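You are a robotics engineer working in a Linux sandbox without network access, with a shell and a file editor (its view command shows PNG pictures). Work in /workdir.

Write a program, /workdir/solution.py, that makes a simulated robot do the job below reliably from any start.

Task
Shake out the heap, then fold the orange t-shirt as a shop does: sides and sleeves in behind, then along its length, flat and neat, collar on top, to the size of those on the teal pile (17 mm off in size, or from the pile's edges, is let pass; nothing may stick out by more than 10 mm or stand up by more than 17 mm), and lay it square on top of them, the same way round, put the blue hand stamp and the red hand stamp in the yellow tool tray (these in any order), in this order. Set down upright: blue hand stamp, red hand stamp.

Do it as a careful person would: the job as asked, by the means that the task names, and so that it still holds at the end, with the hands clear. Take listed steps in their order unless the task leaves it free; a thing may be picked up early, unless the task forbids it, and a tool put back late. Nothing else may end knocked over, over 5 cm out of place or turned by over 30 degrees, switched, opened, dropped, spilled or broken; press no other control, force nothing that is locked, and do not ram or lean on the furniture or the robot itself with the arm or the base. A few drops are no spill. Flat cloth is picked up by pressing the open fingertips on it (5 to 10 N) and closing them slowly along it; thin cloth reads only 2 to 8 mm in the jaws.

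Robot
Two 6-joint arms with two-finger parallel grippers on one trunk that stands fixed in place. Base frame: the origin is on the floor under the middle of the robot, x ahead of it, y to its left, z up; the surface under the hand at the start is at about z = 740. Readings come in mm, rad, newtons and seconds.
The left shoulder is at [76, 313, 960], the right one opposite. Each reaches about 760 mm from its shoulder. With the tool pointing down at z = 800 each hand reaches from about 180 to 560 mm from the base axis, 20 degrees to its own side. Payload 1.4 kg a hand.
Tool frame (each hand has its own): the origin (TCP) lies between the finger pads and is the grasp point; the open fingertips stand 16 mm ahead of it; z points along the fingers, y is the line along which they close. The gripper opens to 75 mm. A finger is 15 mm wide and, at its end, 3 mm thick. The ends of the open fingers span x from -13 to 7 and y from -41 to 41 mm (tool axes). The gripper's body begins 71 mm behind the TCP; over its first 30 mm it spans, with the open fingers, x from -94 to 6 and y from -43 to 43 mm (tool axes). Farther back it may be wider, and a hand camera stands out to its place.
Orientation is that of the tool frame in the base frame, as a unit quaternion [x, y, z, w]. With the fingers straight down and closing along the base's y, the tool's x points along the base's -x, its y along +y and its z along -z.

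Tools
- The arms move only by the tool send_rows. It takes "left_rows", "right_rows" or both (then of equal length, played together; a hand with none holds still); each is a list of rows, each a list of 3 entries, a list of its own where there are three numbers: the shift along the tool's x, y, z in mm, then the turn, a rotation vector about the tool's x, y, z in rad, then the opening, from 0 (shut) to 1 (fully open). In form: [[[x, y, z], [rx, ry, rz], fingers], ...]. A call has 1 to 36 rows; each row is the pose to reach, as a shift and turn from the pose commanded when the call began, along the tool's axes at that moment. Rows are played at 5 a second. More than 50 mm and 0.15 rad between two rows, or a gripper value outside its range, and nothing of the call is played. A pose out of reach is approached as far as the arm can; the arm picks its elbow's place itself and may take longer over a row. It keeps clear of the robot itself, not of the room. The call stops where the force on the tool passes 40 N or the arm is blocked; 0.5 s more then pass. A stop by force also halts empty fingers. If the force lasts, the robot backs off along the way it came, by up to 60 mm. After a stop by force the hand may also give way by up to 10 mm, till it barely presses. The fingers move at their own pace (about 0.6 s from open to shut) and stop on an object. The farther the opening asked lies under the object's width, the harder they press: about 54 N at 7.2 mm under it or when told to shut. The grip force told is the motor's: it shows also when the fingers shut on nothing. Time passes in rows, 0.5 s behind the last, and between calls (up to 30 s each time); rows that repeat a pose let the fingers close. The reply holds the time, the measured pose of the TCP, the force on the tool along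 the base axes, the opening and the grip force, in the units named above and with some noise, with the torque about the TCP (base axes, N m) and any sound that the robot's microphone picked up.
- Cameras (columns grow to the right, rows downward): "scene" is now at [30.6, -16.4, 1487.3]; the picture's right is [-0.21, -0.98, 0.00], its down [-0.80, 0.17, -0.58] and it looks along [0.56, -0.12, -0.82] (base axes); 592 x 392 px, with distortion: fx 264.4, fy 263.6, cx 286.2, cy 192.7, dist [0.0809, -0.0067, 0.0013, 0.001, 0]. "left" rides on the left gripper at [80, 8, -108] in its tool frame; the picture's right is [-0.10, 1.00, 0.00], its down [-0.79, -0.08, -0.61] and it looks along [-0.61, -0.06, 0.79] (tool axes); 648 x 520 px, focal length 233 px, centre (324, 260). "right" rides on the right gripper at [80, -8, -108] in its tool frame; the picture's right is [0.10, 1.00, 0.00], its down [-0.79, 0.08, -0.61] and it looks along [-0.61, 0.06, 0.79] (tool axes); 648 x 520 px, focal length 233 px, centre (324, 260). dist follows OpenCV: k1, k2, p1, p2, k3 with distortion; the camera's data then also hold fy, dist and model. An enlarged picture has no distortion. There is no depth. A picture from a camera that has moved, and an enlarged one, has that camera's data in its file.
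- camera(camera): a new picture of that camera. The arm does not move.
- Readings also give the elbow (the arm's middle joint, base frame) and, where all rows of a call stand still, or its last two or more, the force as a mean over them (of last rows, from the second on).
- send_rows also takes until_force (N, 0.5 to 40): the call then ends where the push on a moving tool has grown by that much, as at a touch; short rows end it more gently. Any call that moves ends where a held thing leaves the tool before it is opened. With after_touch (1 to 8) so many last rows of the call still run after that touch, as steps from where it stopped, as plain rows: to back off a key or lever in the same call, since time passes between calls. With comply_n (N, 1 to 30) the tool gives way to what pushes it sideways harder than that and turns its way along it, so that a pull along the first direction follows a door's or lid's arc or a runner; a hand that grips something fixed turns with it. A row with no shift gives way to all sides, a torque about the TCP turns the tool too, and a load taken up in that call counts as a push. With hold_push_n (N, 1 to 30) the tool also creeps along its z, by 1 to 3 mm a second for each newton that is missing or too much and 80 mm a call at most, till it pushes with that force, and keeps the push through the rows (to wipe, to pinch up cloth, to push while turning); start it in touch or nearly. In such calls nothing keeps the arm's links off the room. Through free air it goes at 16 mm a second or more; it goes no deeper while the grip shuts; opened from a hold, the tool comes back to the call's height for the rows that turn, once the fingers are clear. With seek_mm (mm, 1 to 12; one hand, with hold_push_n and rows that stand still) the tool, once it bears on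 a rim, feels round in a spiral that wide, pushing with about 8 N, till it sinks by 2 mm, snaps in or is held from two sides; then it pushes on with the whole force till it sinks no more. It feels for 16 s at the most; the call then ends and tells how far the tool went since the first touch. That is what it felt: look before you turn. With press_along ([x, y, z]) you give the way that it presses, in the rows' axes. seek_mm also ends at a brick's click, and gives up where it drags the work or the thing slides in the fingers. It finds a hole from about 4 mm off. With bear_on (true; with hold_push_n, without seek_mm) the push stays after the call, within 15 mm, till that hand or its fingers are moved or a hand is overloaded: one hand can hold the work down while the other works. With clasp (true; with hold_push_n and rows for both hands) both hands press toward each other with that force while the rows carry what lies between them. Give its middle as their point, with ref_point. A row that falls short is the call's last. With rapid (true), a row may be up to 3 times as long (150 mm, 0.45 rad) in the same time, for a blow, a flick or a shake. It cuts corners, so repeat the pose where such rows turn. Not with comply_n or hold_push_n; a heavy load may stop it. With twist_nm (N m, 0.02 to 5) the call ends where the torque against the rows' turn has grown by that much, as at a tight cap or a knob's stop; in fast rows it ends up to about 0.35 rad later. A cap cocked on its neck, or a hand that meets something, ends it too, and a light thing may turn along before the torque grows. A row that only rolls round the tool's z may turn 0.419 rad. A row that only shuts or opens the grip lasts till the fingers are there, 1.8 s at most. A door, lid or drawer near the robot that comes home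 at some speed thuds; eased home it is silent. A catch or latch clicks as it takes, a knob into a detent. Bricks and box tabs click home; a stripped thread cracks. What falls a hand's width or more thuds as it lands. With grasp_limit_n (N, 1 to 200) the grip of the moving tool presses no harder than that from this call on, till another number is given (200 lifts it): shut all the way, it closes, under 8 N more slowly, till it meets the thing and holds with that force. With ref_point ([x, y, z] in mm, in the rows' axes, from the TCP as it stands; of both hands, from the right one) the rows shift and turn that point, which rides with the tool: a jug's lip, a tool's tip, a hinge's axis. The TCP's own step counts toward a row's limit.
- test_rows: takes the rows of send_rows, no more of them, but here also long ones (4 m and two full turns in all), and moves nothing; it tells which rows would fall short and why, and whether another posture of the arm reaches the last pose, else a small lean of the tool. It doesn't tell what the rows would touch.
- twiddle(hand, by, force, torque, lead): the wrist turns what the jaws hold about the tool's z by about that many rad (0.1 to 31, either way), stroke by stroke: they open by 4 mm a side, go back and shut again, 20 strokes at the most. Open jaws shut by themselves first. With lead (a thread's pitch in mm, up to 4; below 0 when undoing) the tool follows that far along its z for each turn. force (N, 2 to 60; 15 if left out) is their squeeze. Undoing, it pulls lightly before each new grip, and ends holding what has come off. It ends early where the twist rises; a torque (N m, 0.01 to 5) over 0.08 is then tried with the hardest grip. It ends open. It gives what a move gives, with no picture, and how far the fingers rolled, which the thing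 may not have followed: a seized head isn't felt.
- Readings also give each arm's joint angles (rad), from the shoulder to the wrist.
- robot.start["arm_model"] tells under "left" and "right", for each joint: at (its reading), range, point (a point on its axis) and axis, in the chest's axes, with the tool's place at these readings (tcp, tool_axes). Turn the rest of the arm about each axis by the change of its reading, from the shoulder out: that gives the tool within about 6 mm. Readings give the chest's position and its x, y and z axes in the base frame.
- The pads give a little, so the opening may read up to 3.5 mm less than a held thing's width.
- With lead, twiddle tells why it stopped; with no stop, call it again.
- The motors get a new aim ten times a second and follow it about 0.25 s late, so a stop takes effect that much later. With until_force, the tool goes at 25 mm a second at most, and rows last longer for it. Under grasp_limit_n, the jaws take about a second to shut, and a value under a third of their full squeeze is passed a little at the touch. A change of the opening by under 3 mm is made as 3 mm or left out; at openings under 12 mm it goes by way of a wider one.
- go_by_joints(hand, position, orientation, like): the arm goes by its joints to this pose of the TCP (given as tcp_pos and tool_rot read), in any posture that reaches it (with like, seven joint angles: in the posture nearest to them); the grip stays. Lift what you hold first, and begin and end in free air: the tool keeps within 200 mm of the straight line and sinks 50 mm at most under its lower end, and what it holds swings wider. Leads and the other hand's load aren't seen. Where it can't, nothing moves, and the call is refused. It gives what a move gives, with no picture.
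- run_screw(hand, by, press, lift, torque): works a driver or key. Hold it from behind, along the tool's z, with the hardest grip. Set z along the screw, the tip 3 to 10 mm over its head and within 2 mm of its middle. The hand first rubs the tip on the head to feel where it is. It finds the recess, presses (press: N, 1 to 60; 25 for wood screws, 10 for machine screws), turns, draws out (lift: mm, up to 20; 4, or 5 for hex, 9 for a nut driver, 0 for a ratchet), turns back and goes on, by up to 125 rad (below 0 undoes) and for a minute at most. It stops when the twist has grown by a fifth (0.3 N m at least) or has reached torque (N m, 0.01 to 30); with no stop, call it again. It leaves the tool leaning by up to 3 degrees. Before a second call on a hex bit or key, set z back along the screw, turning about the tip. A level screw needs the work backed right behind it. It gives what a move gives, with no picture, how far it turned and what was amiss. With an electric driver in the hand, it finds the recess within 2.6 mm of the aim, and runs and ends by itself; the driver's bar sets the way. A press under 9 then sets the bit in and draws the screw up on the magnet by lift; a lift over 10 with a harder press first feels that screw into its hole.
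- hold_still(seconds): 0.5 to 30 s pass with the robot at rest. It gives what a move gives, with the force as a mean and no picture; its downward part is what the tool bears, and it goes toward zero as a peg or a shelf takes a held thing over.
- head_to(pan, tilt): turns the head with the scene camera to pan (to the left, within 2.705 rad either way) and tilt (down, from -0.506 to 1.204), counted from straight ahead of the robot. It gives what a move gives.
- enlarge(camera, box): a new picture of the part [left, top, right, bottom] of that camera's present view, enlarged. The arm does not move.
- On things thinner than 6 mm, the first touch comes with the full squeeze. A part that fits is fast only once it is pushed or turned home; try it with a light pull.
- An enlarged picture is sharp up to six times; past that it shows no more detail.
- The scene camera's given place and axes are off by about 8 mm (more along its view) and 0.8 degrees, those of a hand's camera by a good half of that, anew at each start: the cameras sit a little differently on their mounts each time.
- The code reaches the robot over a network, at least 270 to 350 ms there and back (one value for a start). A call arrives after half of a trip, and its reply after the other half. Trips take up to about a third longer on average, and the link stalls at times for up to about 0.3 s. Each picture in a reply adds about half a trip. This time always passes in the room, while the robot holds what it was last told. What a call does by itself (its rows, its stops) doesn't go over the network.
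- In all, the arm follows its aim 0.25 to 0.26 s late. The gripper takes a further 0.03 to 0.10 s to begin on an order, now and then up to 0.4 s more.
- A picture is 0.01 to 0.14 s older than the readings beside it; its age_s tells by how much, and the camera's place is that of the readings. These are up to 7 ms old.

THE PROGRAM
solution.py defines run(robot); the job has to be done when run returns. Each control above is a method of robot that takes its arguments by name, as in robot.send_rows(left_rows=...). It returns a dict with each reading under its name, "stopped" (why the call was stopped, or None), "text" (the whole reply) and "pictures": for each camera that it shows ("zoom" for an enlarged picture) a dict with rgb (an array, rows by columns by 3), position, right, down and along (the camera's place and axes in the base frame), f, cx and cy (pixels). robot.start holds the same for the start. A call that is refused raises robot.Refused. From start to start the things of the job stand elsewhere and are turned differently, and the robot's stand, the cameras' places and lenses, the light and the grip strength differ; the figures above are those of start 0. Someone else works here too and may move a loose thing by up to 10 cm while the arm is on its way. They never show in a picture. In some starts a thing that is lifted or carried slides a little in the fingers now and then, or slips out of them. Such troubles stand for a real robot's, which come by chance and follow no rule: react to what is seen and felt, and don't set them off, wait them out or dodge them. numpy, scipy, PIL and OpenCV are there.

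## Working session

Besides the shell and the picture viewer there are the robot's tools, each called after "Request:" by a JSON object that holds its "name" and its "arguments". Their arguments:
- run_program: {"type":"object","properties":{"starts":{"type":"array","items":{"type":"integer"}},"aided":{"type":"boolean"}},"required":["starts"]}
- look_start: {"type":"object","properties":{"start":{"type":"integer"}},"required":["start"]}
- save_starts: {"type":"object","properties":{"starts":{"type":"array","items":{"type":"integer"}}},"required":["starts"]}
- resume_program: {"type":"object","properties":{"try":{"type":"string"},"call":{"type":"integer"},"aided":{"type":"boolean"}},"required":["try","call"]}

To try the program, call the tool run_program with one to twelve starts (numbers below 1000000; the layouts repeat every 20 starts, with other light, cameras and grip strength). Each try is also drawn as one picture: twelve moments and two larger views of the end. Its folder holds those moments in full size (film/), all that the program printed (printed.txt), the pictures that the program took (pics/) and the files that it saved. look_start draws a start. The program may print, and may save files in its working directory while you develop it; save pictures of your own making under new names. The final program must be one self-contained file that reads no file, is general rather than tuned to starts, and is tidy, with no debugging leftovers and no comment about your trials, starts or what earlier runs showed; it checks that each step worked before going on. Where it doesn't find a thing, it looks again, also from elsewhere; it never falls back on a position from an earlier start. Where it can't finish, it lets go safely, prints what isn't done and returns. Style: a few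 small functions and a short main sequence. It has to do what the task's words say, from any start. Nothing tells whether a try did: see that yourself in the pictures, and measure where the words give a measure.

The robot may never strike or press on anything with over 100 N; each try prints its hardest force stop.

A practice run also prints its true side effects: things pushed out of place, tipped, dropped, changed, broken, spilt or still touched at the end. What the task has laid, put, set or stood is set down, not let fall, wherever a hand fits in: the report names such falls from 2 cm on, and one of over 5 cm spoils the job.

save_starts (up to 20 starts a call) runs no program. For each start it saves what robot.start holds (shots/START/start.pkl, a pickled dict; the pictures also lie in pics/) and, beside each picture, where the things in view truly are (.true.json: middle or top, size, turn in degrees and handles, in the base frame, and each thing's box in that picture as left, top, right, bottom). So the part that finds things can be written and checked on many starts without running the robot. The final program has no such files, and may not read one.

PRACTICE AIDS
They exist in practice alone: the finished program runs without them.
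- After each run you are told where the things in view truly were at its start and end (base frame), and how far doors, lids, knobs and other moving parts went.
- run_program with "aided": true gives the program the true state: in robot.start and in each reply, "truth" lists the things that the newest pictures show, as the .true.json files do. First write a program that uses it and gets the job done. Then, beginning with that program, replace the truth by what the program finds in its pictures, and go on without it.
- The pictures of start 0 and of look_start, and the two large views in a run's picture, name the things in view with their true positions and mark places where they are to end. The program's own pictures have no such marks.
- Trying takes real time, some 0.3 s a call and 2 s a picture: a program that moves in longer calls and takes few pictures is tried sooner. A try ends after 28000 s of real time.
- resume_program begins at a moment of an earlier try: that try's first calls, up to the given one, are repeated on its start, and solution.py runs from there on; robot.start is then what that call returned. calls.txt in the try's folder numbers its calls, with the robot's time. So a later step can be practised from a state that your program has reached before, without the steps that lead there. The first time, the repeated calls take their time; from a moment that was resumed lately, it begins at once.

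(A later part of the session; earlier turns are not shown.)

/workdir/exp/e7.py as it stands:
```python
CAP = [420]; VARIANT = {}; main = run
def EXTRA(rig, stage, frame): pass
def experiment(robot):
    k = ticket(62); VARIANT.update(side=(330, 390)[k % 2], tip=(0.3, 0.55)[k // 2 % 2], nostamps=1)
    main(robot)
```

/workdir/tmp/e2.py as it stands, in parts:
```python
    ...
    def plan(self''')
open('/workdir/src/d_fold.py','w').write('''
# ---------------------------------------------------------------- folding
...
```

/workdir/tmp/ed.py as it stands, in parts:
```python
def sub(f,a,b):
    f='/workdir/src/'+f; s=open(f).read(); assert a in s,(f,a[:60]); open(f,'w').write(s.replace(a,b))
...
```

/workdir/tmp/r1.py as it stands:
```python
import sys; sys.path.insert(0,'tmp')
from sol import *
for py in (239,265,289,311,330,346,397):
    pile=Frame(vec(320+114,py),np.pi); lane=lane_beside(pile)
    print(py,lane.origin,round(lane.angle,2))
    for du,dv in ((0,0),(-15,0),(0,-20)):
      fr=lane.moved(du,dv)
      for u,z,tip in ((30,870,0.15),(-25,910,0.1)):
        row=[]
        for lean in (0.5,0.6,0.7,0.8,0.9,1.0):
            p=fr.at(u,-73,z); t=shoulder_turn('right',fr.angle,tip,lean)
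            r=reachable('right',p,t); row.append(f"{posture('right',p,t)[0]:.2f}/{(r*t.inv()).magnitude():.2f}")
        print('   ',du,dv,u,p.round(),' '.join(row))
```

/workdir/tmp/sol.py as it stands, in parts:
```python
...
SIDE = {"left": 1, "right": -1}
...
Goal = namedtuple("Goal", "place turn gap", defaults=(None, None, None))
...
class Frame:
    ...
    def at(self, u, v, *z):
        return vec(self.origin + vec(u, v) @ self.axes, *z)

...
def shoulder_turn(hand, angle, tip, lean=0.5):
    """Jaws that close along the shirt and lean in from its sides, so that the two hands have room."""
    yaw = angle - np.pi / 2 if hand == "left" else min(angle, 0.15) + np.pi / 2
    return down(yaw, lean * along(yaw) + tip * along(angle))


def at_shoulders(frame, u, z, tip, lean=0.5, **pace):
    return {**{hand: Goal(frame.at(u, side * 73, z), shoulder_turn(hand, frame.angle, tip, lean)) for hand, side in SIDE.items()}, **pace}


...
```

```bash
cd /workdir && sed -i 's/^from sol import \*/from sol import *\nfrom builtins import print/' tmp/r1.py && python3 tmp/r1.py
```

```text
239 [ 250.  -166.7] 0.3
    0 0 30 [ 300. -228.  870.] 0.44/0.00 0.35/0.00 0.24/0.00 0.13/0.00 0.00/1.18 -0.15/1.12
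    0 0 -25 [ 248. -244.  910.] 0.35/0.00 0.23/0.00 0.10/0.00 -0.04/1.22 -0.19/1.18 -0.34/1.16
    -15 0 30 [ 286. -232.  870.] 0.42/0.00 0.32/0.00 0.21/0.00 0.09/0.00 -0.05/1.16 -0.20/1.12
    -15 0 -25 [ 233. -248.  910.] 0.32/0.00 0.19/0.00 0.05/0.00 -0.10/1.20 -0.25/1.18 -0.40/1.14
    0 -20 30 [ 306. -247.  870.] 0.34/0.00 0.24/0.00 0.14/0.00 0.02/0.00 -0.11/1.24 -0.25/1.18
    0 -20 -25 [ 254. -263.  910.] 0.23/0.00 0.11/0.00 -0.02/1.30 -0.15/1.26 -0.29/1.22 -0.43/1.20
265 [ 250.  -139.9] 0.29
    0 0 30 [ 300. -201.  870.] 0.57/0.00 0.49/0.00 0.40/0.00 0.30/0.00 0.18/0.00 0.04/0.00
    0 0 -25 [ 247. -217.  910.] 0.49/0.00 0.41/0.00 0.29/0.00 0.15/0.00 0.00/1.14 -0.16/1.08
    -15 0 30 [ 285. -206.  870.] 0.56/0.00 0.48/0.00 0.38/0.00 0.27/0.00 0.14/0.00 -0.01/1.04
    -15 0 -25 [ 233. -221.  910.] 0.46/0.00 0.39/0.00 0.25/0.00 0.10/0.00 -0.06/1.14 -0.22/1.10
    0 -20 30 [ 306. -220.  870.] 0.47/0.00 0.39/0.00 0.29/0.00 0.18/0.00 0.06/0.00 -0.09/1.10
    0 -20 -25 [ 253. -236.  910.] 0.40/0.00 0.28/0.00 0.16/0.00 0.02/1.22 -0.12/1.18 -0.28/1.14
289 [ 250.  -108.8] 0.22
    0 0 30 [ 295. -173.  870.] 0.67/0.00 0.65/0.00 0.58/0.00 0.49/0.00 0.39/0.00 0.28/0.00
    0 0 -25 [ 242. -186.  910.] 0.58/0.00 0.58/0.00 0.53/0.00 0.41/0.00 0.27/0.00 0.11/0.00
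    -15 0 30 [ 281. -177.  870.] 0.62/0.00 0.60/0.00 0.57/0.00 0.48/0.00 0.37/0.00 0.24/0.00
    -15 0 -25 [ 227. -189.  910.] 0.56/0.00 0.55/0.00 0.52/0.00 0.39/0.00 0.24/0.00 0.07/0.00
    0 -20 30 [ 300. -193.  870.] 0.62/0.00 0.54/0.00 0.46/0.00 0.36/0.00 0.25/0.00 0.12/0.00
    0 -20 -25 [ 246. -205.  910.] 0.53/0.00 0.50/0.00 0.39/0.00 0.26/0.00 0.11/0.00 -0.05/1.04
311 [250.  -79.9] 0.15
    0 0 30 [ 291. -147.  870.] 0.67/0.00 0.64/0.00 0.62/0.00 0.60/0.00 0.58/0.00 0.50/0.00
    0 0 -25 [ 236. -156.  910.] 0.67/0.00 0.64/0.00 0.61/0.00 0.59/0.00 0.55/0.00 0.43/0.00
    -15 0 30 [ 276. -150.  870.] 0.62/0.00 0.59/0.00 0.57/0.00 0.54/0.00 0.53/0.00 0.50/0.00
    -15 0 -25 [ 222. -158.  910.] 0.64/0.00 0.61/0.00 0.57/0.00 0.55/0.00 0.53/0.00 0.41/0.00
    0 -20 30 [ 294. -167.  870.] 0.67/0.00 0.65/0.00 0.62/0.00 0.54/0.00 0.45/0.00 0.34/0.00
    0 -20 -25 [ 240. -176.  910.] 0.61/0.00 0.61/0.00 0.60/0.00 0.50/0.00 0.37/0.00 0.22/0.00
330 [250.  -54.8] 0.09
    0 0 30 [ 287. -125.  870.] 0.67/0.00 0.62/0.00 0.58/0.00 0.54/0.00 0.51/0.00 0.48/0.00
    0 0 -25 [ 232. -130.  910.] 0.68/0.00 0.63/0.00 0.58/0.00 0.54/0.00 0.49/0.00 0.46/0.00
    -15 0 30 [ 272. -126.  870.] 0.62/0.00 0.57/0.00 0.53/0.00 0.49/0.00 0.45/0.00 0.42/0.00
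    -15 0 -25 [ 217. -131.  910.] 0.64/0.00 0.59/0.00 0.54/0.00 0.50/0.00 0.45/0.00 0.42/0.00
    0 -20 30 [ 289. -145.  870.] 0.65/0.00 0.62/0.00 0.58/0.00 0.55/0.00 0.53/0.00 0.51/0.00
    0 -20 -25 [ 234. -150.  910.] 0.66/0.00 0.62/0.00 0.58/0.00 0.55/0.00 0.52/0.00 0.50/0.00
346 [250.  -54.8] 0.09
    0 0 30 [ 287. -125.  870.] 0.67/0.00 0.62/0.00 0.58/0.00 0.54/0.00 0.51/0.00 0.48/0.00
    0 0 -25 [ 232. -130.  910.] 0.68/0.00 0.63/0.00 0.58/0.00 0.54/0.00 0.49/0.00 0.46/0.00
    -15 0 30 [ 272. -126.  870.] 0.62/0.00 0.57/0.00 0.53/0.00 0.49/0.00 0.45/0.00 0.42/0.00
    -15 0 -25 [ 217. -131.  910.] 0.64/0.00 0.59/0.00 0.54/0.00 0.50/0.00 0.45/0.00 0.42/0.00
    0 -20 30 [ 289. -145.  870.] 0.65/0.00 0.62/0.00 0.58/0.00 0.55/0.00 0.53/0.00 0.51/0.00
    0 -20 -25 [ 234. -150.  910.] 0.66/0.00 0.62/0.00 0.58/0.00 0.55/0.00 0.52/0.00 0.50/0.00
397 [250.  -54.8] 0.09
    0 0 30 [ 287. -125.  870.] 0.67/0.00 0.62/0.00 0.58/0.00 0.54/0.00 0.51/0.00 0.48/0.00
    0 0 -25 [ 232. -130.  910.] 0.68/0.00 0.63/0.00 0.58/0.00 0.54/0.00 0.49/0.00 0.46/0.00
    -15 0 30 [ 272. -126.  870.] 0.62/0.00 0.57/0.00 0.53/0.00 0.49/0.00 0.45/0.00 0.42/0.00
    -15 0 -25 [ 217. -131.  910.] 0.64/0.00 0.59/0.00 0.54/0.00 0.50/0.00 0.45/0.00 0.42/0.00
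    0 -20 30 [ 289. -145.  870.] 0.65/0.00 0.62/0.00 0.58/0.00 0.55/0.00 0.53/0.00 0.51/0.00
    0 -20 -25 [ 234. -150.  910.] 0.66/0.00 0.62/0.00 0.58/0.00 0.55/0.00 0.52/0.00 0.50/0.00
```

```bash
cd /workdir && python3 - <<'E'
import sys; sys.path.insert(0,'tmp')
from ed import *
sub('d_fold.py','''    return {**{hand: Goal(frame.at(u, side * 73, z), shoulder_turn(hand, frame.angle, tip, lean)) for hand, side in SIDE.items()}, **pace}''',
'''    leans = {"left": lean, "right": min(lean, np.interp(frame.at(u, -73)[1], (-240, -160), (0.5, 1)))}
    return {**{hand: Goal(frame.at(u, side * 73, z), shoulder_turn(hand, frame.angle, tip, leans[hand])) for hand, side in SIDE.items()}, **pace}''')
E
python3 build.py exp/e7.py && cp solution.py tmp/sol.py && (python3 tmp/dry6.py 330 2>&1 | tail -40 | cut -c1-170); ls /tmp | grep ticket_62
```

```text
=== start 0
   ^ fetch calls 2 6 t 19
   ^ fetch calls 7 12 t 21
   ^ heap calls 13 17 t 14
   ^ hang calls 18 28 t 21
   ^ turn calls 29 35 t 26
   ^ hang calls 36 42 t 17
   ^ lay calls 44 54 t 31
   ^ sides calls 55 74 t 64
   ^ length calls 75 83 t 28
   ^ side calls 84 83 t 0
   ^ lift calls 84 89 t 16
   ^ pile calls 90 101 t 29
   ^ pat calls 102 103 t 16
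   ^ peek calls 104 103 t 0
   ^ stamp (620, 230) calls 104 113 t 23
   ^ stamp (527, 240) calls 114 123 t 22
   ^ stamp (556, 274) calls 124 133 t 22
   ^ stamp (640, 270) calls 134 143 t 23
=== start 4
=== start 15
=== start 5
```

Request:
{"name": "run_program", "arguments": {"starts": [61,63,64,65,66,68,69,71,74,75,78,79], "aided": true}}

```text
start 61: the program ran to its end; ended at 422 s after 173 calls; force stops 0; side effects: none; picture: runs/062_start61/film.png
truly, at the start (base frame, mm): orange t-shirt middle [316.0, -252.0, 772.0], its own corners (two of the hem, then the upper outer ends) [[320.0, -331.0, 741.0], [311.0, -259.0, 741.0], [414.0, -203.0, 741.0], [239.0, -307.0, 741.0]], the middle of its top edge [338.0, -168.0, 745.0], 20% lying open; blue hand stamp middle [525.0, 250.0, 771.0], turned -90.0 degrees; tray top [575.0, 363.0, 753.0], turned -90.0 degrees; red hand stamp middle [615.0, 250.0, 771.0], turned -90.0 degrees; folded teal t-shirt middle [318.0, 314.0, 780.0], turned -88.0 degrees; folded teal t-shirt middle [311.0, 320.0, 759.0], turned -91.0 degrees; shirt pile ware board middle [315.0, 317.0, 744.0], turned -89.0 degrees; class ware board middle [575.0, 330.0, 744.0], turned -90.0 degrees; yellow tool tray middle [575.0, 363.0, 764.0], turned -90.0 degrees
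truly, at the end (base frame, mm): orange t-shirt middle [461.0, -58.0, 744.0], its own corners (two of the hem, then the upper outer ends) [[652.0, 138.0, 753.0], [711.0, -170.0, 748.0], [361.0, -213.0, 755.0], [301.0, 71.0, 756.0]], the middle of its top edge [267.0, -99.0, 742.0], 93% lying open; blue hand stamp middle [525.0, 250.0, 771.0], turned -90.0 degrees; red hand stamp middle [615.0, 250.0, 771.0], turned -90.0 degrees; class ware board middle [575.0, 330.0, 744.0], turned -90.0 degrees; yellow tool tray middle [575.0, 363.0, 764.0], turned -90.0 degrees; folded teal t-shirt middle [318.0, 314.0, 780.0], turned -88.0 degrees; shirt pile ware board middle [315.0, 317.0, 744.0], turned -89.0 degrees; folded teal t-shirt middle [311.0, 320.0, 759.0], turned -91.0 degrees

start 63: the program ran to its end; ended at 420 s after 181 calls; force stops 1, the hardest at 40 N; side effects: te shirt is still touched; picture: runs/062_start63/film.png
truly, at the start (base frame, mm): orange t-shirt middle [316.0, -252.0, 772.0], its own corners (two of the hem, then the upper outer ends) [[320.0, -331.0, 741.0], [311.0, -259.0, 741.0], [414.0, -203.0, 741.0], [239.0, -307.0, 741.0]], the middle of its top edge [338.0, -168.0, 745.0], 20% lying open; blue hand stamp middle [531.0, 246.0, 771.0], turned -89.0 degrees; tray top [580.0, 360.0, 753.0], turned -89.0 degrees; red hand stamp middle [621.0, 247.0, 771.0], turned -89.0 degrees; folded teal t-shirt middle [325.0, 346.0, 780.0], turned -94.0 degrees; folded teal t-shirt middle [320.0, 352.0, 759.0], turned -97.0 degrees; shirt pile ware board middle [323.0, 349.0, 744.0], turned -95.0 degrees; class ware board middle [580.0, 327.0, 744.0], turned -89.0 degrees; yellow tool tray middle [580.0, 360.0, 764.0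], turned -89.0 degrees
truly, at the end (base frame, mm): orange t-shirt middle [448.0, -49.0, 744.0], its own corners (two of the hem, then the upper outer ends) [[640.0, 145.0, 749.0], [693.0, -163.0, 742.0], [359.0, -262.0, 753.0], [308.0, 87.0, 756.0]], the middle of its top edge [253.0, -83.0, 742.0], 93% lying open; blue hand stamp middle [531.0, 246.0, 771.0], turned -89.0 degrees; tray top [580.0, 360.0, 753.0], turned -89.0 degrees; red hand stamp middle [621.0, 247.0, 771.0], turned -89.0 degrees; class ware board middle [580.0, 327.0, 744.0], turned -89.0 degrees; yellow tool tray middle [580.0, 360.0, 764.0], turned -89.0 degrees; folded teal t-shirt middle [325.0, 346.0, 780.0], turned -94.0 degrees; shirt pile ware board middle [323.0, 349.0, 744.0], turned -95.0 degrees; folded teal t-shirt middle [320.0, 352.0, 759.0], turned -97.0 degrees

start 64: the program ran to its end; ended at 423 s after 176 calls; force stops 0; side effects: te shirt is still touched; picture: runs/062_start64/film.png
truly, at the start (base frame, mm): orange t-shirt middle [316.0, -252.0, 772.0], its own corners (two of the hem, then the upper outer ends) [[320.0, -331.0, 741.0], [311.0, -259.0, 741.0], [414.0, -203.0, 741.0], [239.0, -307.0, 741.0]], the middle of its top edge [338.0, -168.0, 745.0], 20% lying open; blue hand stamp middle [533.0, 258.0, 771.0], turned -105.0 degrees; tray top [610.0, 355.0, 753.0], turned -105.0 degrees; red hand stamp middle [620.0, 235.0, 771.0], turned -105.0 degrees; folded teal t-shirt middle [316.0, 239.0, 780.0], turned -86.0 degrees; folded teal t-shirt middle [310.0, 244.0, 759.0], turned -89.0 degrees; shirt pile ware board middle [313.0, 242.0, 744.0], turned -87.0 degrees; class ware board middle [602.0, 323.0, 744.0], turned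 -105.0 degrees; yellow tool tray middle [610.0, 355.0, 764.0], turned -105.0 degrees
truly, at the end (base frame, mm): orange t-shirt middle [305.0, -100.0, 748.0], its own corners (two of the hem, then the upper outer ends) [[384.0, 125.0, 742.0], [505.0, -154.0, 753.0], [261.0, -351.0, 749.0], [362.0, 53.0, 741.0]], the middle of its top edge [314.0, -198.0, 742.0], 56% lying open; blue hand stamp middle [533.0, 258.0, 771.0], turned -105.0 degrees; tray top [610.0, 355.0, 753.0], turned -105.0 degrees; red hand stamp middle [620.0, 235.0, 771.0], turned -105.0 degrees; folded teal t-shirt middle [316.0, 239.0, 780.0], turned -86.0 degrees; folded teal t-shirt middle [310.0, 244.0, 759.0], turned -89.0 degrees; shirt pile ware board middle [313.0, 242.0, 744.0], turned -87.0 degrees; class ware board middle [602.0, 323.0, 744.0], turned -105.0 degrees; yellow tool tray middle [610.0, 355.0, 764.0], turned -105.0 degrees

start 65: the program ran to its end; ended at 385 s after 162 calls; force stops 0; side effects: none; picture: runs/062_start65/film.png
truly, at the start (base frame, mm): orange t-shirt middle [316.0, -252.0, 772.0], its own corners (two of the hem, then the upper outer ends) [[320.0, -331.0, 741.0], [311.0, -259.0, 741.0], [414.0, -203.0, 741.0], [239.0, -307.0, 741.0]], the middle of its top edge [338.0, -168.0, 745.0], 20% lying open; blue hand stamp middle [529.0, 245.0, 771.0], turned -100.0 degrees; tray top [598.0, 347.0, 753.0], turned -100.0 degrees; red hand stamp middle [617.0, 229.0, 771.0], turned -100.0 degrees; folded teal t-shirt middle [337.0, 397.0, 780.0], turned -89.0 degrees; folded teal t-shirt middle [331.0, 402.0, 759.0], turned -91.0 degrees; shirt pile ware board middle [334.0, 400.0, 744.0], turned -90.0 degrees; class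 ware board middle [593.0, 315.0, 744.0], turned -100.0 degrees; yellow tool tray middle [598.0, 347.0, 764.0], turned -100.0 degrees
truly, at the end (base frame, mm): orange t-shirt middle [329.0, 382.0, 802.0], its own corners (two of the hem, then the upper outer ends) [[388.0, 389.0, 798.0], [343.0, 302.0, 781.0], [381.0, 388.0, 806.0], [378.0, 333.0, 807.0]], the middle of its top edge [441.0, 399.0, 792.0], 28% lying open; blue hand stamp middle [529.0, 245.0, 771.0], turned -100.0 degrees; tray top [598.0, 347.0, 753.0], turned -100.0 degrees; red hand stamp middle [617.0, 229.0, 771.0], turned -100.0 degrees; folded teal t-shirt middle [337.0, 397.0, 780.0], turned -89.0 degrees; folded teal t-shirt middle [331.0, 402.0, 759.0], turned -91.0 degrees; shirt pile ware board middle [334.0, 400.0, 744.0], turned -90.0 degrees; yellow tool tray middle [598.0, 347.0, 764.0], turned -100.0 degrees; class ware board middle [593.0, 315.0, 744.0], turned -100.0 degrees

start 66: the program ran to its end; ended at 422 s after 182 calls; force stops 0; side effects: te shirt is still touched; picture: runs/062_start66/film.png
truly, at the start (base frame, mm): orange t-shirt middle [316.0, -252.0, 772.0], its own corners (two of the hem, then the upper outer ends) [[320.0, -331.0, 741.0], [311.0, -259.0, 741.0], [414.0, -203.0, 741.0], [239.0, -307.0, 741.0]], the middle of its top edge [338.0, -168.0, 745.0], 20% lying open; blue hand stamp middle [531.0, 224.0, 771.0], turned -95.0 degrees; tray top [590.0, 333.0, 753.0], turned -95.0 degrees; red hand stamp middle [621.0, 217.0, 771.0], turned -95.0 degrees; folded teal t-shirt middle [323.0, 333.0, 780.0], turned -83.0 degrees; folded teal t-shirt middle [316.0, 338.0, 759.0], turned -86.0 degrees; shirt pile ware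 board middle [320.0, 336.0, 744.0], turned -84.0 degrees
truly, at the end (base frame, mm): orange t-shirt middle [472.0, -64.0, 748.0], its own corners (two of the hem, then the upper outer ends) [[666.0, 27.0, 768.0], [687.0, -143.0, 742.0], [388.0, -269.0, 741.0], [404.0, 147.0, 745.0]], the middle of its top edge [277.0, -77.0, 742.0], 76% lying open; blue hand stamp middle [531.0, 224.0, 771.0], turned -95.0 degrees; tray top [590.0, 333.0, 753.0], turned -95.0 degrees; red hand stamp middle [621.0, 217.0, 771.0], turned -95.0 degrees; class ware board middle [588.0, 300.0, 744.0], turned -95.0 degrees; yellow tool tray middle [590.0, 333.0, 764.0], turned -95.0 degrees; folded teal t-shirt middle [323.0, 333.0, 780.0], turned -83.0 degrees; shirt pile ware board middle [320.0, 336.0, 744.0], turned -84.0 degrees; folded teal t-shirt middle [316.0, 338.0, 759.0], turned -86.0 degrees

start 68: the program ran to its end; ended at 375 s after 161 calls; force stops 0; side effects: none; picture: runs/062_start68/film.png
truly, at the start (base frame, mm): orange t-shirt middle [316.0, -252.0, 772.0], its own corners (two of the hem, then the upper outer ends) [[320.0, -331.0, 741.0], [311.0, -259.0, 741.0], [414.0, -203.0, 741.0], [239.0, -307.0, 741.0]], the middle of its top edge [338.0, -168.0, 745.0], 20% lying open; blue hand stamp middle [525.0, 250.0, 771.0], turned -90.0 degrees; tray top [575.0, 363.0, 753.0], turned -90.0 degrees; red hand stamp middle [615.0, 250.0, 771.0], turned -90.0 degrees; folded teal t-shirt middle [321.0, 344.0, 780.0], turned -88.0 degrees; folded teal t-shirt middle [315.0, 350.0, 759.0], turned -91.0 degrees; shirt pile ware board middle [318.0, 347.0, 744.0], turned -89.0 degrees; class ware board middle [575.0, 330.0, 744.0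], turned -90.0 degrees; yellow tool tray middle [575.0, 363.0, 764.0], turned -90.0 degrees
truly, at the end (base frame, mm): orange t-shirt middle [312.0, 332.0, 802.0], its own corners (two of the hem, then the upper outer ends) [[365.0, 342.0, 800.0], [365.0, 322.0, 802.0], [383.0, 275.0, 798.0], [360.0, 388.0, 802.0]], the middle of its top edge [431.0, 338.0, 792.0], 29% lying open; blue hand stamp middle [525.0, 250.0, 771.0], turned -90.0 degrees; tray top [575.0, 363.0, 753.0], turned -90.0 degrees; red hand stamp middle [615.0, 250.0, 771.0], turned -90.0 degrees; folded teal t-shirt middle [321.0, 344.0, 780.0], turned -88.0 degrees; folded teal t-shirt middle [315.0, 350.0, 759.0], turned -91.0 degrees; shirt pile ware board middle [318.0, 347.0, 744.0], turned -89.0 degrees; yellow tool tray middle [575.0, 363.0, 764.0], turned -90.0 degrees; class ware board middle [575.0, 330.0, 744.0], turned -90.0 degrees

start 69: the program ran to its end; ended at 376 s after 150 calls; force stops 0; side effects: none; picture: runs/062_start69/film.png
truly, at the start (base frame, mm): orange t-shirt middle [334.0, -258.0, 772.0], its own corners (two of the hem, then the upper outer ends) [[330.0, -179.0, 741.0], [338.0, -251.0, 741.0], [236.0, -307.0, 741.0], [411.0, -203.0, 741.0]], the middle of its top edge [312.0, -342.0, 745.0], 21% lying open; blue hand stamp middle [523.0, 226.0, 771.0], turned -86.0 degrees; tray top [564.0, 343.0, 753.0], turned -86.0 degrees; red hand stamp middle [612.0, 233.0, 771.0], turned -86.0 degrees; folded teal t-shirt middle [313.0, 332.0, 780.0], turned -86.0 degrees; folded teal t-shirt middle [307.0, 337.0, 759.0], turned -89.0 degrees; shirt pile ware board middle [310.0, 335.0, 744.0], turned -87.0 degrees; yellow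 tool tray middle [564.0, 343.0, 764.0], turned -86.0 degrees; class ware board middle [566.0, 310.0, 744.0], turned -86.0 degrees
truly, at the end (base frame, mm): orange t-shirt middle [297.0, 320.0, 805.0], its own corners (two of the hem, then the upper outer ends) [[300.0, 417.0, 792.0], [352.0, 304.0, 799.0], [335.0, 355.0, 796.0], [362.0, 329.0, 814.0]], the middle of its top edge [403.0, 340.0, 793.0], 27% lying open; blue hand stamp middle [523.0, 226.0, 771.0], turned -86.0 degrees; tray top [564.0, 343.0, 753.0], turned -86.0 degrees; red hand stamp middle [612.0, 233.0, 771.0], turned -86.0 degrees; folded teal t-shirt middle [313.0, 332.0, 780.0], turned -86.0 degrees; folded teal t-shirt middle [307.0, 337.0, 759.0], turned -89.0 degrees; shirt pile ware board middle [310.0, 335.0, 744.0], turned -87.0 degrees; yellow tool tray middle [564.0, 343.0, 764.0], turned -86.0 degrees; class ware board middle [566.0, 310.0, 744.0], turned -86.0 degrees

start 71: the program ran to its end; ended at 412 s after 165 calls; force stops 0; side effects: none; picture: runs/062_start71/film.png
truly, at the start (base frame, mm): orange t-shirt middle [316.0, -252.0, 772.0], its own corners (two of the hem, then the upper outer ends) [[320.0, -331.0, 741.0], [311.0, -259.0, 741.0], [414.0, -203.0, 741.0], [239.0, -307.0, 741.0]], the middle of its top edge [338.0, -168.0, 745.0], 20% lying open; blue hand stamp middle [533.0, 234.0, 771.0], turned -89.0 degrees; tray top [580.0, 348.0, 753.0], turned -89.0 degrees; red hand stamp middle [623.0, 235.0, 771.0], turned -89.0 degrees; folded teal t-shirt middle [311.0, 311.0, 780.0], turned -87.0 degrees; folded teal t-shirt middle [305.0, 316.0, 759.0], turned -90.0 degrees; shirt pile ware board middle [308.0, 314.0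, 744.0], turned -88.0 degrees; yellow tool tray middle [580.0, 348.0, 764.0], turned -89.0 degrees
truly, at the end (base frame, mm): orange t-shirt middle [302.0, 299.0, 802.0], its own corners (two of the hem, then the upper outer ends) [[355.0, 320.0, 798.0], [344.0, 272.0, 796.0], [359.0, 318.0, 802.0], [354.0, 271.0, 806.0]], the middle of its top edge [416.0, 303.0, 792.0], 29% lying open; blue hand stamp middle [533.0, 234.0, 771.0], turned -89.0 degrees; tray top [580.0, 348.0, 753.0], turned -89.0 degrees; red hand stamp middle [623.0, 235.0, 771.0], turned -89.0 degrees; folded teal t-shirt middle [311.0, 311.0, 780.0], turned -87.0 degrees; folded teal t-shirt middle [305.0, 316.0, 759.0], turned -90.0 degrees; shirt pile ware board middle [308.0, 314.0, 744.0], turned -88.0 degrees; yellow tool tray middle [580.0, 348.0, 764.0], turned -89.0 degrees; class ware board middle [581.0, 315.0, 744.0], turned -89.0 degrees

start 74: the program ran to its end; ended at 350 s after 159 calls; force stops 0; side effects: none; picture: runs/062_start74/film.png
truly, at the start (base frame, mm): orange t-shirt middle [316.0, -252.0, 772.0], its own corners (two of the hem, then the upper outer ends) [[320.0, -331.0, 741.0], [311.0, -259.0, 741.0], [414.0, -203.0, 741.0], [239.0, -307.0, 741.0]], the middle of its top edge [338.0, -168.0, 745.0], 20% lying open; blue hand stamp middle [528.0, 251.0, 771.0], turned -92.0 degrees; tray top [582.0, 362.0, 753.0], turned -92.0 degrees; red hand stamp middle [618.0, 248.0, 771.0], turned -92.0 degrees; folded teal t-shirt middle [326.0, 373.0, 780.0], turned -86.0 degrees; folded teal t-shirt middle [319.0, 378.0, 759.0], turned -88.0 degrees; shirt pile ware board middle [323.0, 376.0, 744.0], turned -87.0 degrees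; yellow tool tray middle [582.0, 362.0, 764.0], turned -92.0 degrees; class ware board middle [581.0, 329.0, 744.0], turned -92.0 degrees
truly, at the end (base frame, mm): orange t-shirt middle [313.0, 361.0, 803.0], its own corners (two of the hem, then the upper outer ends) [[350.0, 374.0, 798.0], [373.0, 311.0, 802.0], [391.0, 338.0, 792.0], [348.0, 332.0, 806.0]], the middle of its top edge [432.0, 379.0, 792.0], 29% lying open; blue hand stamp middle [528.0, 251.0, 771.0], turned -92.0 degrees; tray top [582.0, 362.0, 753.0], turned -92.0 degrees; red hand stamp middle [618.0, 248.0, 771.0], turned -92.0 degrees; folded teal t-shirt middle [326.0, 373.0, 780.0], turned -86.0 degrees; folded teal t-shirt middle [319.0, 378.0, 759.0], turned -88.0 degrees; shirt pile ware board middle [323.0, 376.0, 744.0], turned -87.0 degrees; yellow tool tray middle [582.0, 362.0, 764.0], turned -92.0 degrees; class ware board middle [581.0, 329.0, 744.0], turned -92.0 degrees

start 75: the program ran to its end; ended at 425 s after 185 calls; force stops 0; side effects: none; picture: runs/062_start75/film.png
truly, at the start (base frame, mm): orange t-shirt middle [334.0, -258.0, 772.0], its own corners (two of the hem, then the upper outer ends) [[330.0, -179.0, 741.0], [338.0, -251.0, 741.0], [236.0, -307.0, 741.0], [411.0, -203.0, 741.0]], the middle of its top edge [312.0, -342.0, 745.0], 21% lying open; blue hand stamp middle [531.0, 266.0, 771.0], turned -112.0 degrees; tray top [621.0, 351.0, 753.0], turned -112.0 degrees; red hand stamp middle [614.0, 232.0, 771.0], turned -112.0 degrees; folded teal t-shirt middle [328.0, 289.0, 780.0], turned -88.0 degrees; folded teal t-shirt middle [322.0, 294.0, 759.0], turned -91.0 degrees; shirt pile ware board middle [325.0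, 292.0, 744.0], turned -89.0 degrees
truly, at the end (base frame, mm): orange t-shirt middle [451.0, -76.0, 744.0], its own corners (two of the hem, then the upper outer ends) [[629.0, 138.0, 746.0], [711.0, -165.0, 751.0], [378.0, -281.0, 741.0], [270.0, 87.0, 743.0]], the middle of its top edge [262.0, -128.0, 743.0], 95% lying open; blue hand stamp middle [531.0, 266.0, 771.0], turned -112.0 degrees; tray top [621.0, 351.0, 753.0], turned -112.0 degrees; red hand stamp middle [614.0, 232.0, 771.0], turned -112.0 degrees; folded teal t-shirt middle [328.0, 289.0, 780.0], turned -88.0 degrees; folded teal t-shirt middle [322.0, 294.0, 759.0], turned -91.0 degrees; shirt pile ware board middle [325.0, 292.0, 744.0], turned -89.0 degrees; yellow tool tray middle [621.0, 351.0, 764.0], turned -112.0 degrees; class ware board middle [608.0, 321.0, 744.0], turned -112.0 degrees

start 78: the program ran to its end; ended at 330 s after 140 calls; force stops 0; side effects: none; picture: runs/062_start78/film.png
truly, at the start (base frame, mm): orange t-shirt middle [334.0, -258.0, 772.0], its own corners (two of the hem, then the upper outer ends) [[330.0, -179.0, 741.0], [338.0, -251.0, 741.0], [236.0, -307.0, 741.0], [411.0, -203.0, 741.0]], the middle of its top edge [312.0, -342.0, 745.0], 21% lying open; blue hand stamp middle [531.0, 231.0, 771.0], turned -87.0 degrees; tray top [576.0, 347.0, 753.0], turned -87.0 degrees; red hand stamp middle [621.0, 235.0, 771.0], turned -87.0 degrees; folded teal t-shirt middle [324.0, 314.0, 780.0], turned -87.0 degrees; folded teal t-shirt middle [318.0, 319.0, 759.0], turned -89.0 degrees; shirt pile ware board middle [321.0, 317.0, 744.0], turned -88.0 degrees; yellow tool tray middle [576.0, 347.0, 764.0], turned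 -87.0 degrees; class ware board middle [577.0, 314.0, 744.0], turned -87.0 degrees
truly, at the end (base frame, mm): orange t-shirt middle [296.0, 296.0, 805.0], its own corners (two of the hem, then the upper outer ends) [[320.0, 389.0, 792.0], [287.0, 208.0, 774.0], [320.0, 257.0, 801.0], [291.0, 339.0, 807.0]], the middle of its top edge [405.0, 312.0, 792.0], 26% lying open; blue hand stamp middle [531.0, 231.0, 771.0], turned -87.0 degrees; tray top [576.0, 347.0, 753.0], turned -87.0 degrees; red hand stamp middle [621.0, 235.0, 771.0], turned -87.0 degrees; folded teal t-shirt middle [324.0, 313.0, 780.0], turned -87.0 degrees; folded teal t-shirt middle [318.0, 319.0, 759.0], turned -89.0 degrees; shirt pile ware board middle [321.0, 317.0, 744.0], turned -88.0 degrees; yellow tool tray middle [576.0, 347.0, 764.0], turned -87.0 degrees; class ware board middle [577.0, 314.0, 744.0], turned -87.0 degrees

start 79: the program ran to its end; ended at 425 s after 185 calls; force stops 0; side effects: none; picture: runs/062_start79/film.png
truly, at the start (base frame, mm): orange t-shirt middle [334.0, -258.0, 772.0], its own corners (two of the hem, then the upper outer ends) [[330.0, -179.0, 741.0], [338.0, -251.0, 741.0], [236.0, -307.0, 741.0], [411.0, -203.0, 741.0]], the middle of its top edge [312.0, -342.0, 745.0], 21% lying open; blue hand stamp middle [532.0, 223.0, 771.0], turned -95.0 degrees; tray top [591.0, 332.0, 753.0], turned -95.0 degrees; red hand stamp middle [622.0, 216.0, 771.0], turned -95.0 degrees; folded teal t-shirt middle [319.0, 343.0, 780.0], turned -96.0 degrees; folded teal t-shirt middle [313.0, 349.0, 759.0], turned -99.0 degrees; shirt pile ware board middle [316.0, 346.0, 744.0], turned -98.0 degrees
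truly, at the end (base frame, mm): orange t-shirt middle [379.0, -88.0, 746.0], its own corners (two of the hem, then the upper outer ends) [[575.0, -256.0, 742.0], [592.0, 59.0, 752.0], [294.0, 155.0, 752.0], [253.0, -309.0, 750.0]], the middle of its top edge [364.0, -90.0, 746.0], 74% lying open; blue hand stamp middle [532.0, 223.0, 771.0], turned -95.0 degrees; tray top [591.0, 332.0, 753.0], turned -95.0 degrees; red hand stamp middle [622.0, 216.0, 771.0], turned -95.0 degrees; folded teal t-shirt middle [319.0, 343.0, 780.0], turned -96.0 degrees; folded teal t-shirt middle [313.0, 349.0, 759.0], turned -99.0 degrees; shirt pile ware board middle [316.0, 346.0, 744.0], turned -98.0 degrees; yellow tool tray middle [591.0, 332.0, 764.0], turned -95.0 degrees; class ware board middle [588.0, 299.0, 744.0], turned -95.0 degrees
```

```bash
cd /workdir && python3 tmp/ev2.py 062 | cut -c1-420
```

```text
t61 {'side': 330, 'tip': 0.55, 'nostamps': 1} 1 l2.0 r2.4 H1.00 l3.7 r4.4 H1.00 H1.00 l2.0 r2.4 FLAT@72/171s(320 448 236 -248 150248 0) l2.0 l2.4 cl64 r1.7 r2.0 cr-82 STRIP@111 l5.8 r4.4 
    !!299s@125 Starting the shirt again: the hem does not lie straight
     STOP@129(left tool) l3.1 r3.1 H1.00 H1.00 l2.0 r1.7 FLAT@162/396s(314 443 197 -185 138831 0) FLAT@166/407s(317 442 198 -188 139880 0) TB TimeoutError: cap
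t63 {'side': 390, 'tip': 0.55, 'nostamps': 1} 3 l1.6 r2.4 H1.00 l2.4 r3.6 H1.00 H1.00 l2.8 r2.4 FLAT@72/157s(321 459 243 -225 150837 0) STOP@79(force) 
    !!170s@79 Mishap in pinch: a move was stopped in row 3 (left hand): the force on the tool 
     l2.0 l2.8 cl76 r2.4 r2.4 cr-68 STRIP@115 l4.4 r5.6 
    !!301s@131 Starting the shirt again: the hem does not lie straight
     l4.0 r3.2 H1.00 OOR@153(l this posture 0.0) H1.00 CATCH@154 l2.4 r2.4 OOR@170(r he shoulder) 13.0) FLAT@172/401s(323 453 206 -209 144540 0) TB TimeoutError: cap
t64 {'side': 390, 'tip': 0.3, 'nostamps': 1} 4 l0.0 l0.0 
    !!43s@23 Mishap in pinch: the left hand did not get hold of the cloth
     l0.0 l2.0 r2.3 H1.00 l2.3 r4.3 H1.00 H1.00 l2.0 r2.7 FLAT@94/226s(324 456 215 -228 147791 0) l2.3 l3.1 cl59 r2.3 r4.3 cr-57 STRIP@136 l4.3 r3.9 
    !!366s@150 Starting the shirt again: the hem does not lie straight
     l2.3 r2.3 H0.74 TB TimeoutError: cap
t65 {'side': 330, 'tip': 0.55, 'nostamps': 1} 5 l1.8 r1.8 H1.00 l3.7 r2.3 H1.00 H1.00 l2.3 r2.3 FLAT@74/164s(323 444 238 -229 147213 0) l2.1 l2.3 cl77 r2.3 r2.8 cr-100 STRIP@113 l3.2 r6.7 PACK@133 l7.6 r7.1 LAND:@145 LAND:@149 LAND:@151 LAND:@153 FINAL@160
t66 {'side': 330, 'tip': 0.3, 'nostamps': 1} 6 l1.7 r2.2 H1.00 l2.8 r3.9 H1.00 H1.00 l2.2 r2.2 FLAT@71/160s(321 447 232 -250 149514 0) l0.0 l2.0 l2.5 cl62 r2.5 r2.5 cr-74 STRIP@115 l7.3 r7.3 
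    !!307s@133 Starting the shirt again: the hem does not lie straight
     l3.6 r3.6 H0.98 H0.97 l2.0 r2.0 FLAT@172/401s(310 427 247 -204 137193 0) l3.1 TB TimeoutError: cap
t68 {'side': 390, 'tip': 0.3, 'nostamps': 1} 8 l2.2 r2.5 H1.00 l2.5 r4.0 H1.00 H1.00 l3.1 r2.5 FLAT@70/153s(320 435 216 -245 143057 0) l2.2 l2.2 cl74 r1.9 r2.2 cr-74 STRIP@109 l3.4 r6.2 PACK@131 l6.5 r7.8 LAND:@143 LAND:@147 LAND:@149 LAND:@151 FINAL@159
t69 {'side': 330, 'tip': 0.3, 'nostamps': 1} 9 l2.3 r2.7 H1.00 H1.00 l2.3 r1.6 FLAT@50/120s(318 434 192 -241 141275 0) FLAT@54/131s(317 430 199 -241 141552 0) l2.0 l2.7 cl104 r2.0 r2.3 cr-118 r2.0 STRIP@101 l3.9 r6.2 PACK@122 l8.6 r5.1 LAND:@134 LAND:@138 LAND:@140 FINAL@148
t71 {'side': 390, 'tip': 0.55, 'nostamps': 1} 11 l2.1 r1.5 H1.00 l2.4 r4.2 H1.00 H1.00 l2.4 r3.0 FLAT@73/172s(318 448 237 -249 148297 0) l1.5 l2.1 cl77 r2.1 r2.7 cr-74 STRIP@113 l3.9 r3.9 PACK@133 l7.8 r7.2 LAND:@145 LAND:@149 LAND:@151 LAND:@153 LAND:@155 FINAL@163
t74 {'side': 330, 'tip': 0.55, 'nostamps': 1} 14 l2.2 r2.2 H1.00 l2.8 r4.1 H1.00 H1.00 l2.8 r2.6 FLAT@72/148s(325 446 240 -235 150385 0) l2.3 l2.8 cl78 r2.0 r2.8 cr-101 STRIP@109 l7.3 r7.4 PACK@129 l6.2 r5.4 LAND:@141 LAND:@145 LAND:@147 LAND:@149 FINAL@157
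t75 {'side': 390, 'tip': 0.55, 'nostamps': 1} 15 l0.0 l2.3 r2.3 H1.00 H1.00 l2.9 r2.3 FLAT@54/107s(325 456 229 -241 150322 0) l2.3 l2.9 cl68 r2.9 r2.9 cr-63 STRIP@92 l7.0 r4.1 
    !!242s@106 Starting the shirt again: the hem does not lie straight
     STOP@109(left tool) l3.8 r2.6 H0.84 l1.7 H0.79 r2.9 H1.00 H1.00 l2.3 r2.3 FLAT@183/419s(324 456 221 -211 146371 0) TB TimeoutError: cap
t78 {'side': 330, 'tip': 0.3, 'nostamps': 1} 18 l1.9 r2.3 H1.00 H1.00 l2.3 r2.3 FLAT@49/102s(324 449 199 -189 143057 0) FLAT@53/114s(322 450 195 -248 149181 0) l1.9 l3.0 cl94 r2.3 r2.7 cr-105 STRIP@90 l4.2 r3.4 PACK@108 l6.5 r7.6 LAND:@120 LAND:@124 LAND:@126 LAND:@128 LAND:@130 FINAL@138
t79 {'side': 390, 'tip': 0.3, 'nostamps': 1} 19 l1.9 r2.2 H1.00 H1.00 l1.4 r2.4 FLAT@54/107s(320 448 212 -238 146425 11) l2.2 l3.1 cl78 r2.2 r2.9 cr-67 STRIP@92 l2.9 l6.7 r6.0 
    !!255s@110 Starting the shirt again: the hem does not lie straight
     OOR@113(r he shoulder) 6.0) OOR@114(r he shoulder) 4.0) OOR@115(r he shoulder) 3.0) OOR@116(r he shoulder) 3.0) l3.6 r2.4 H0.90 l1.9 H0.84 r2.9 H0.81 l1.7 H1.00 TB TimeoutError: cap
```

```bash
cd /workdir && python3 tmp/k12.py 062 strip
```

```text
(no output)
```

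View /workdir/tmp/s.png

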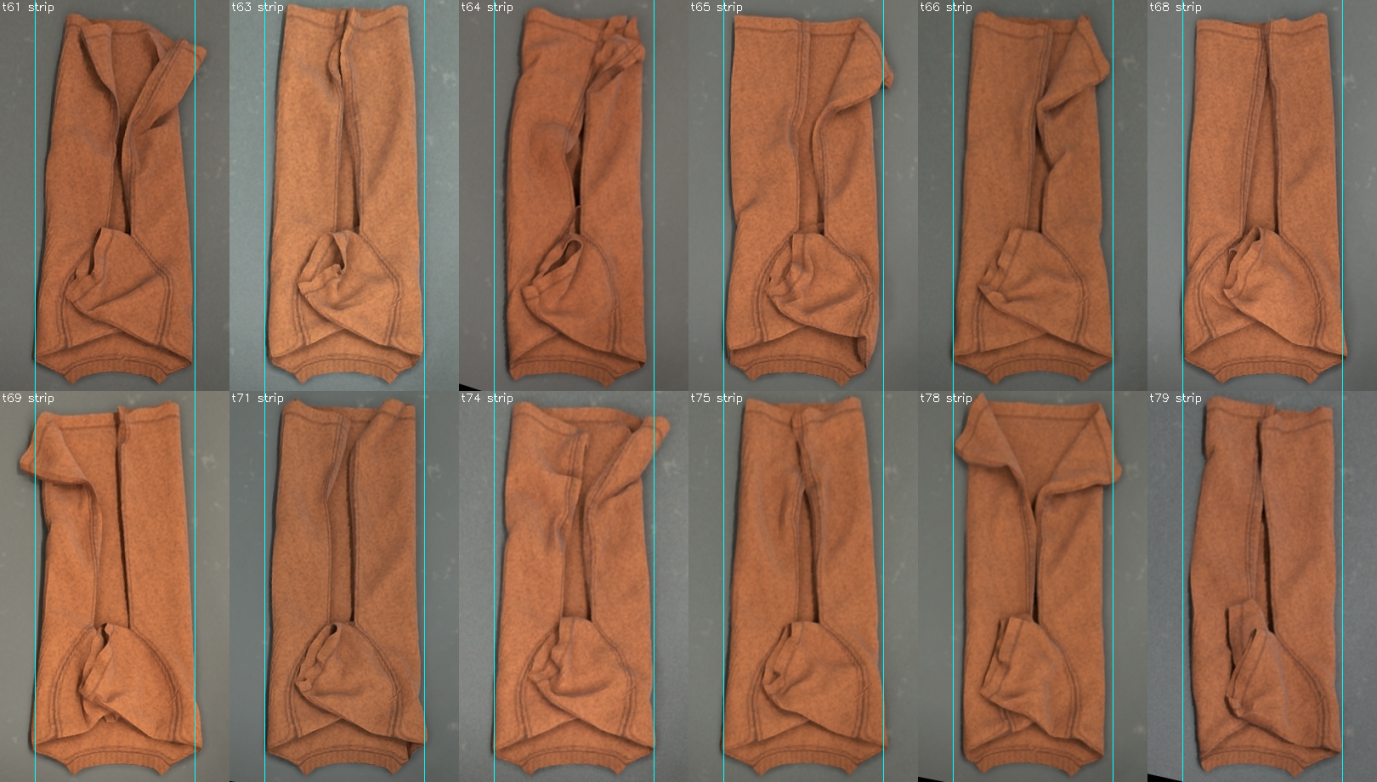

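```bash
cd /workdir && python3 tmp/k10.py 062 over pack left final; for d in runs/062_start*; do echo $d; grep -E "raised hem|^ +grip|square|land:|^ +final" $d/log.txt | sed -E 's/ side \[.*fold \[[^]]*\]//' | cut -c1-190; done
```

```text
runs/062_start61
      raised hem 262.95 sides [-94.1  56.7]
runs/062_start63
      raised hem 275.32 sides [-75.5  71.9]
runs/062_start64
      raised hem 268.87 sides [-72.1  71.7]
runs/062_start65
      raised hem 274.33 sides [-107.6   65.4]
      grip 76.96 hem at [ 46.8  82.5  63.2 -89.8] size 229.27 172.62
      land: 20.65 -7.42 turned 0.04 [(([ 98.3, -57.4]), 837), (([102.8,  57. ]), 844)]
      square [[242, 90], [43, 87], [55, -78], [243, -86]] neck [ 48. -18.] z 816.00 top 868.00
      land: 19.47 -1.33 turned 0.01 [(([ 96.5, -48.1]), 839), (([105.9,  67.3]), 843)]
      square [[47, 100], [31, -46], [241, -83], [244, 93]] neck [47. -8.] z 816.00 top 870.00
      land: -0.95 4.62 turned 0.02 [(([ 77.5, -49.2]), 836), (([83.9, 65.3]), 844)]
      square [[222, 97], [26, 98], [13, -47], [226, -78]] neck [ 29. -10.] z 816.00 top 867.00
      land: -4.69 7.66 turned 0.02 [(([ 69.2, -49.6]), 814), (([78.7, 66.1]), 826)]
      square [[221, 97], [18, 98], [1, -45], [219, -79]] neck [ 25. -11.] z 807.00 top 839.00
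      square [[223, 98], [14, 107], [10, -75], [219, -78]] neck [11.  1.] z 804.00 top 823.00
      final [ 1.3 14.7 -0.7 21.3] [[ 11.   6.   1.  14.  15.  12.  13.  10.   3.   1.   3.]
      square [[225, 96], [14, 108], [7, -75], [221, -78]] neck [10. -0.] z 802.00 top 821.00
runs/062_start66
      raised hem 258.50 sides [-61.2  89.1]
runs/062_start68
      raised hem 266.33 sides [-73.6  83.2]
      grip 79.98 hem at [ 57.1  80.9  58.9 -75.9] size 226.55 174.40
      land: -2.72 -12.55 turned -0.05 [(([102.7, -56.3]), 838), (([103.4,  54.3]), 845)]
      square [[231, 76], [24, 88], [9, -63], [222, -101]] neck [ 22. -13.] z 821.00 top 866.00
      land: 14.52 -6.48 turned 0.06 [(([118.1, -47.8]), 838), (([113.6,  63.5]), 848)]
      square [[238, 93], [33, 94], [57, -88], [240, -84]] neck [37. -7.] z 821.00 top 866.00
      land: -0.17 0.95 turned 0.03 [(([103.1, -46. ]), 836), (([100.3,  66.3]), 847)]
      square [[224, 95], [20, 97], [42, -86], [227, -82]] neck [23. -4.] z 820.00 top 864.00
      land: -1.98 6.83 turned 0.04 [(([ 93.9, -46.4]), 816), (([94.3, 67.3]), 826)]
      square [[222, 95], [13, 98], [40, -91], [223, -82]] neck [16. -2.] z 807.00 top 840.00
      square [[225, 96], [10, 110], [30, -94], [222, -82]] neck [ 6. 10.] z 804.00 top 829.00
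      final [-4.5  7.1  1.1 22.2] [[ 20.  15.   6.   5.   8.   9.  10.   8.   4.  -2.  -4.]
      square [[229, 96], [12, 111], [28, -94], [223, -81]] neck [ 5. 10.] z 802.00 top 823.00
runs/062_start69
      raised hem 274.69 sides [-100.5   79.6]
      grip 71.91 hem at [ 49.7  88.   50.1 -92.2] size 221.61 177.51
      land: -1.43 -0.61 turned -0.07 [(([ 93.7, -66.4]), 833), (([91.7, 65.3]), 838)]
      square [[228, 95], [18, 99], [37, -89], [212, -80]] neck [24.  0.] z 819.00 top 865.00
      land: -1.32 -1.99 turned -0.07 [(([107.9, -68.4]), 834), (([99.1, 62.2]), 840)]
      square [[231, 99], [25, 93], [53, -92], [216, -78]] neck [36. -6.] z 819.00 top 866.00
      land: -4.37 3.88 turned -0.07 [(([ 99.7, -70.1]), 810), (([95.3, 60.6]), 816)]
      square [[228, 99], [20, 94], [43, -93], [214, -77]] neck [29. -4.] z 810.00 top 846.00
      square [[229, 99], [20, 101], [46, -96], [214, -77]] neck [26. -2.] z 809.00 top 842.00
      final [13.   1.6  0.3 13.8] [[ 31.  25.  15.  23.  22.  26.  27.  22.  12.  15.  19.]
      square [[232, 99], [19, 101], [42, -96], [217, -76]] neck [24. -2.] z 805.00 top 827.00
runs/062_start71
      raised hem 264.81 sides [-83.4  75.2]
      grip 75.29 hem at [ 53.8  85.7  52.8 -72.9] size 229.32 177.30
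      land: 5.28 1.37 turned 0.14 [(([ 99.8, -56. ]), 836), (([97.2, 56.7]), 847)]
      square [[212, 106], [22, 74], [51, -82], [239, -75]] neck [31. -6.] z 821.00 top 884.00
      land: 9.77 1.57 turned 0.09 [(([102. , -50.2]), 837), (([107. ,  61.3]), 844)]
      square [[223, 106], [31, 85], [50, -72], [239, -79]] neck [36.  5.] z 819.00 top 883.00
      land: 2.28 2.77 turned 0.07 [(([ 90.7, -54. ]), 834), (([95.9, 58.8]), 845)]
      square [[218, 104], [21, 83], [38, -76], [230, -81]] neck [24.  2.] z 819.00 top 881.00
      land: 0.09 1.57 turned 0.08 [(([ 88.7, -55.6]), 833), (([93.3, 57.5]), 846)]
      square [[216, 103], [18, 81], [36, -77], [228, -81]] neck [22. -0.] z 819.00 top 880.00
      land: -4.80 3.87 turned 0.06 [(([ 80.7, -55.1]), 815), (([87.2, 57.8]), 825)]
      square [[215, 102], [16, 86], [21, -76], [226, -82]] neck [15.  4.] z 809.00 top 846.00
      square [[219, 103], [15, 99], [15, -85], [225, -82]] neck [11. 15.] z 805.00 top 829.00
      final [-0.   5.1  1.3 16.4] [[  9.   6.   1.  -0.  10.  12.  15.  14.  12.  11.   8.]
      square [[223, 102], [13, 102], [15, -87], [227, -81]] neck [10. 13.] z 802.00 top 821.00
runs/062_start74
      raised hem 265.90 sides [-113.1   68.8]
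      grip 88.79 hem at [ 52.2  89.   81.4 -90.6] size 239.91 177.57
      land: 18.20 -12.32 turned -0.08 [(([112.4, -64.2]), 833), (([110.2,  65.9]), 837)]
      square [[251, 74], [44, 94], [57, -84], [238, -99]] neck [42. -7.] z 814.00 top 869.00
      land: 19.02 -2.10 turned -0.05 [(([113.8, -55.3]), 832), (([105.7,  72.8]), 837)]
      square [[245, 92], [38, 100], [61, -79], [246, -81]] neck [43. -2.] z 813.00 top 868.00
      land: 0.77 2.26 turned -0.07 [(([ 95.7, -56.2]), 832), (([84.9, 71.7]), 839)]
      square [[228, 94], [18, 97], [44, -80], [228, -80]] neck [25. -4.] z 814.00 top 867.00
      land: -0.39 0.25 turned -0.06 [(([ 85.7, -59.7]), 810), (([80.2, 69.7]), 822)]
      square [[227, 93], [11, 96], [32, -80], [226, -81]] neck [16. -5.] z 807.00 top 845.00
      square [[228, 94], [4, 97], [24, -86], [224, -80]] neck [10.  0.] z 805.00 top 835.00
      final [-2.4  2.4  7.6 11.8] [[ 14.  15.   9.   4.  14.  13.  12.   7.   4.  -6.   3.]
      square [[231, 93], [9, 102], [13, -85], [227, -80]] neck [8. 1.] z 803.00 top 823.00
runs/062_start75
      raised hem 256.97 sides [-73.3  71.2]
runs/062_start78
      raised hem 281.09 sides [-84.6  88.6]
      grip 79.19 hem at [ 55.   86.5  59.4 -86.7] size 233.50 170.16
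      land: 4.49 0.93 turned 0.13 [(([103.5, -57. ]), 837), (([99.2, 56.3]), 846)]
      square [[220, 102], [40, 56], [41, -68], [245, -62]] neck [ 55. -16.] z 823.00 top 864.00
      land: 4.69 -0.67 turned 0.08 [(([106.5, -51.6]), 839), (([110.2,  62.2]), 846)]
      square [[229, 100], [51, 64], [40, -57], [244, -65]] neck [61. -6.] z 823.00 top 865.00
      land: 3.98 0.72 turned 0.09 [(([102. , -52.6]), 836), (([105.5,  61. ]), 844)]
      square [[227, 100], [46, 63], [36, -59], [243, -65]] neck [57. -8.] z 822.00 top 863.00
      land: 1.39 0.93 turned 0.08 [(([ 97.2, -53.4]), 836), (([99.6, 59.8]), 846)]
      square [[222, 101], [40, 61], [31, -60], [239, -65]] neck [51. -9.] z 822.00 top 863.00
      land: -3.99 5.62 turned 0.05 [(([ 87.7, -52.9]), 814), (([94.9, 59.8]), 824)]
      square [[221, 100], [38, 66], [18, -56], [233, -66]] neck [52. -9.] z 812.00 top 845.00
      square [[228, 100], [27, 84], [19, -51], [234, -65]] neck [42.  6.] z 808.00 top 839.00
      final [14.6 12.8  9.7 19.3] [[ 83.  22.  17.  15.  19.  30.  34.  34.  27.  15.  21.]
      square [[231, 100], [23, 89], [17, -55], [237, -66]] neck [34.  5.] z 805.00 top 829.00
runs/062_start79
      raised hem 282.40 sides [-96.4  55. ]
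```

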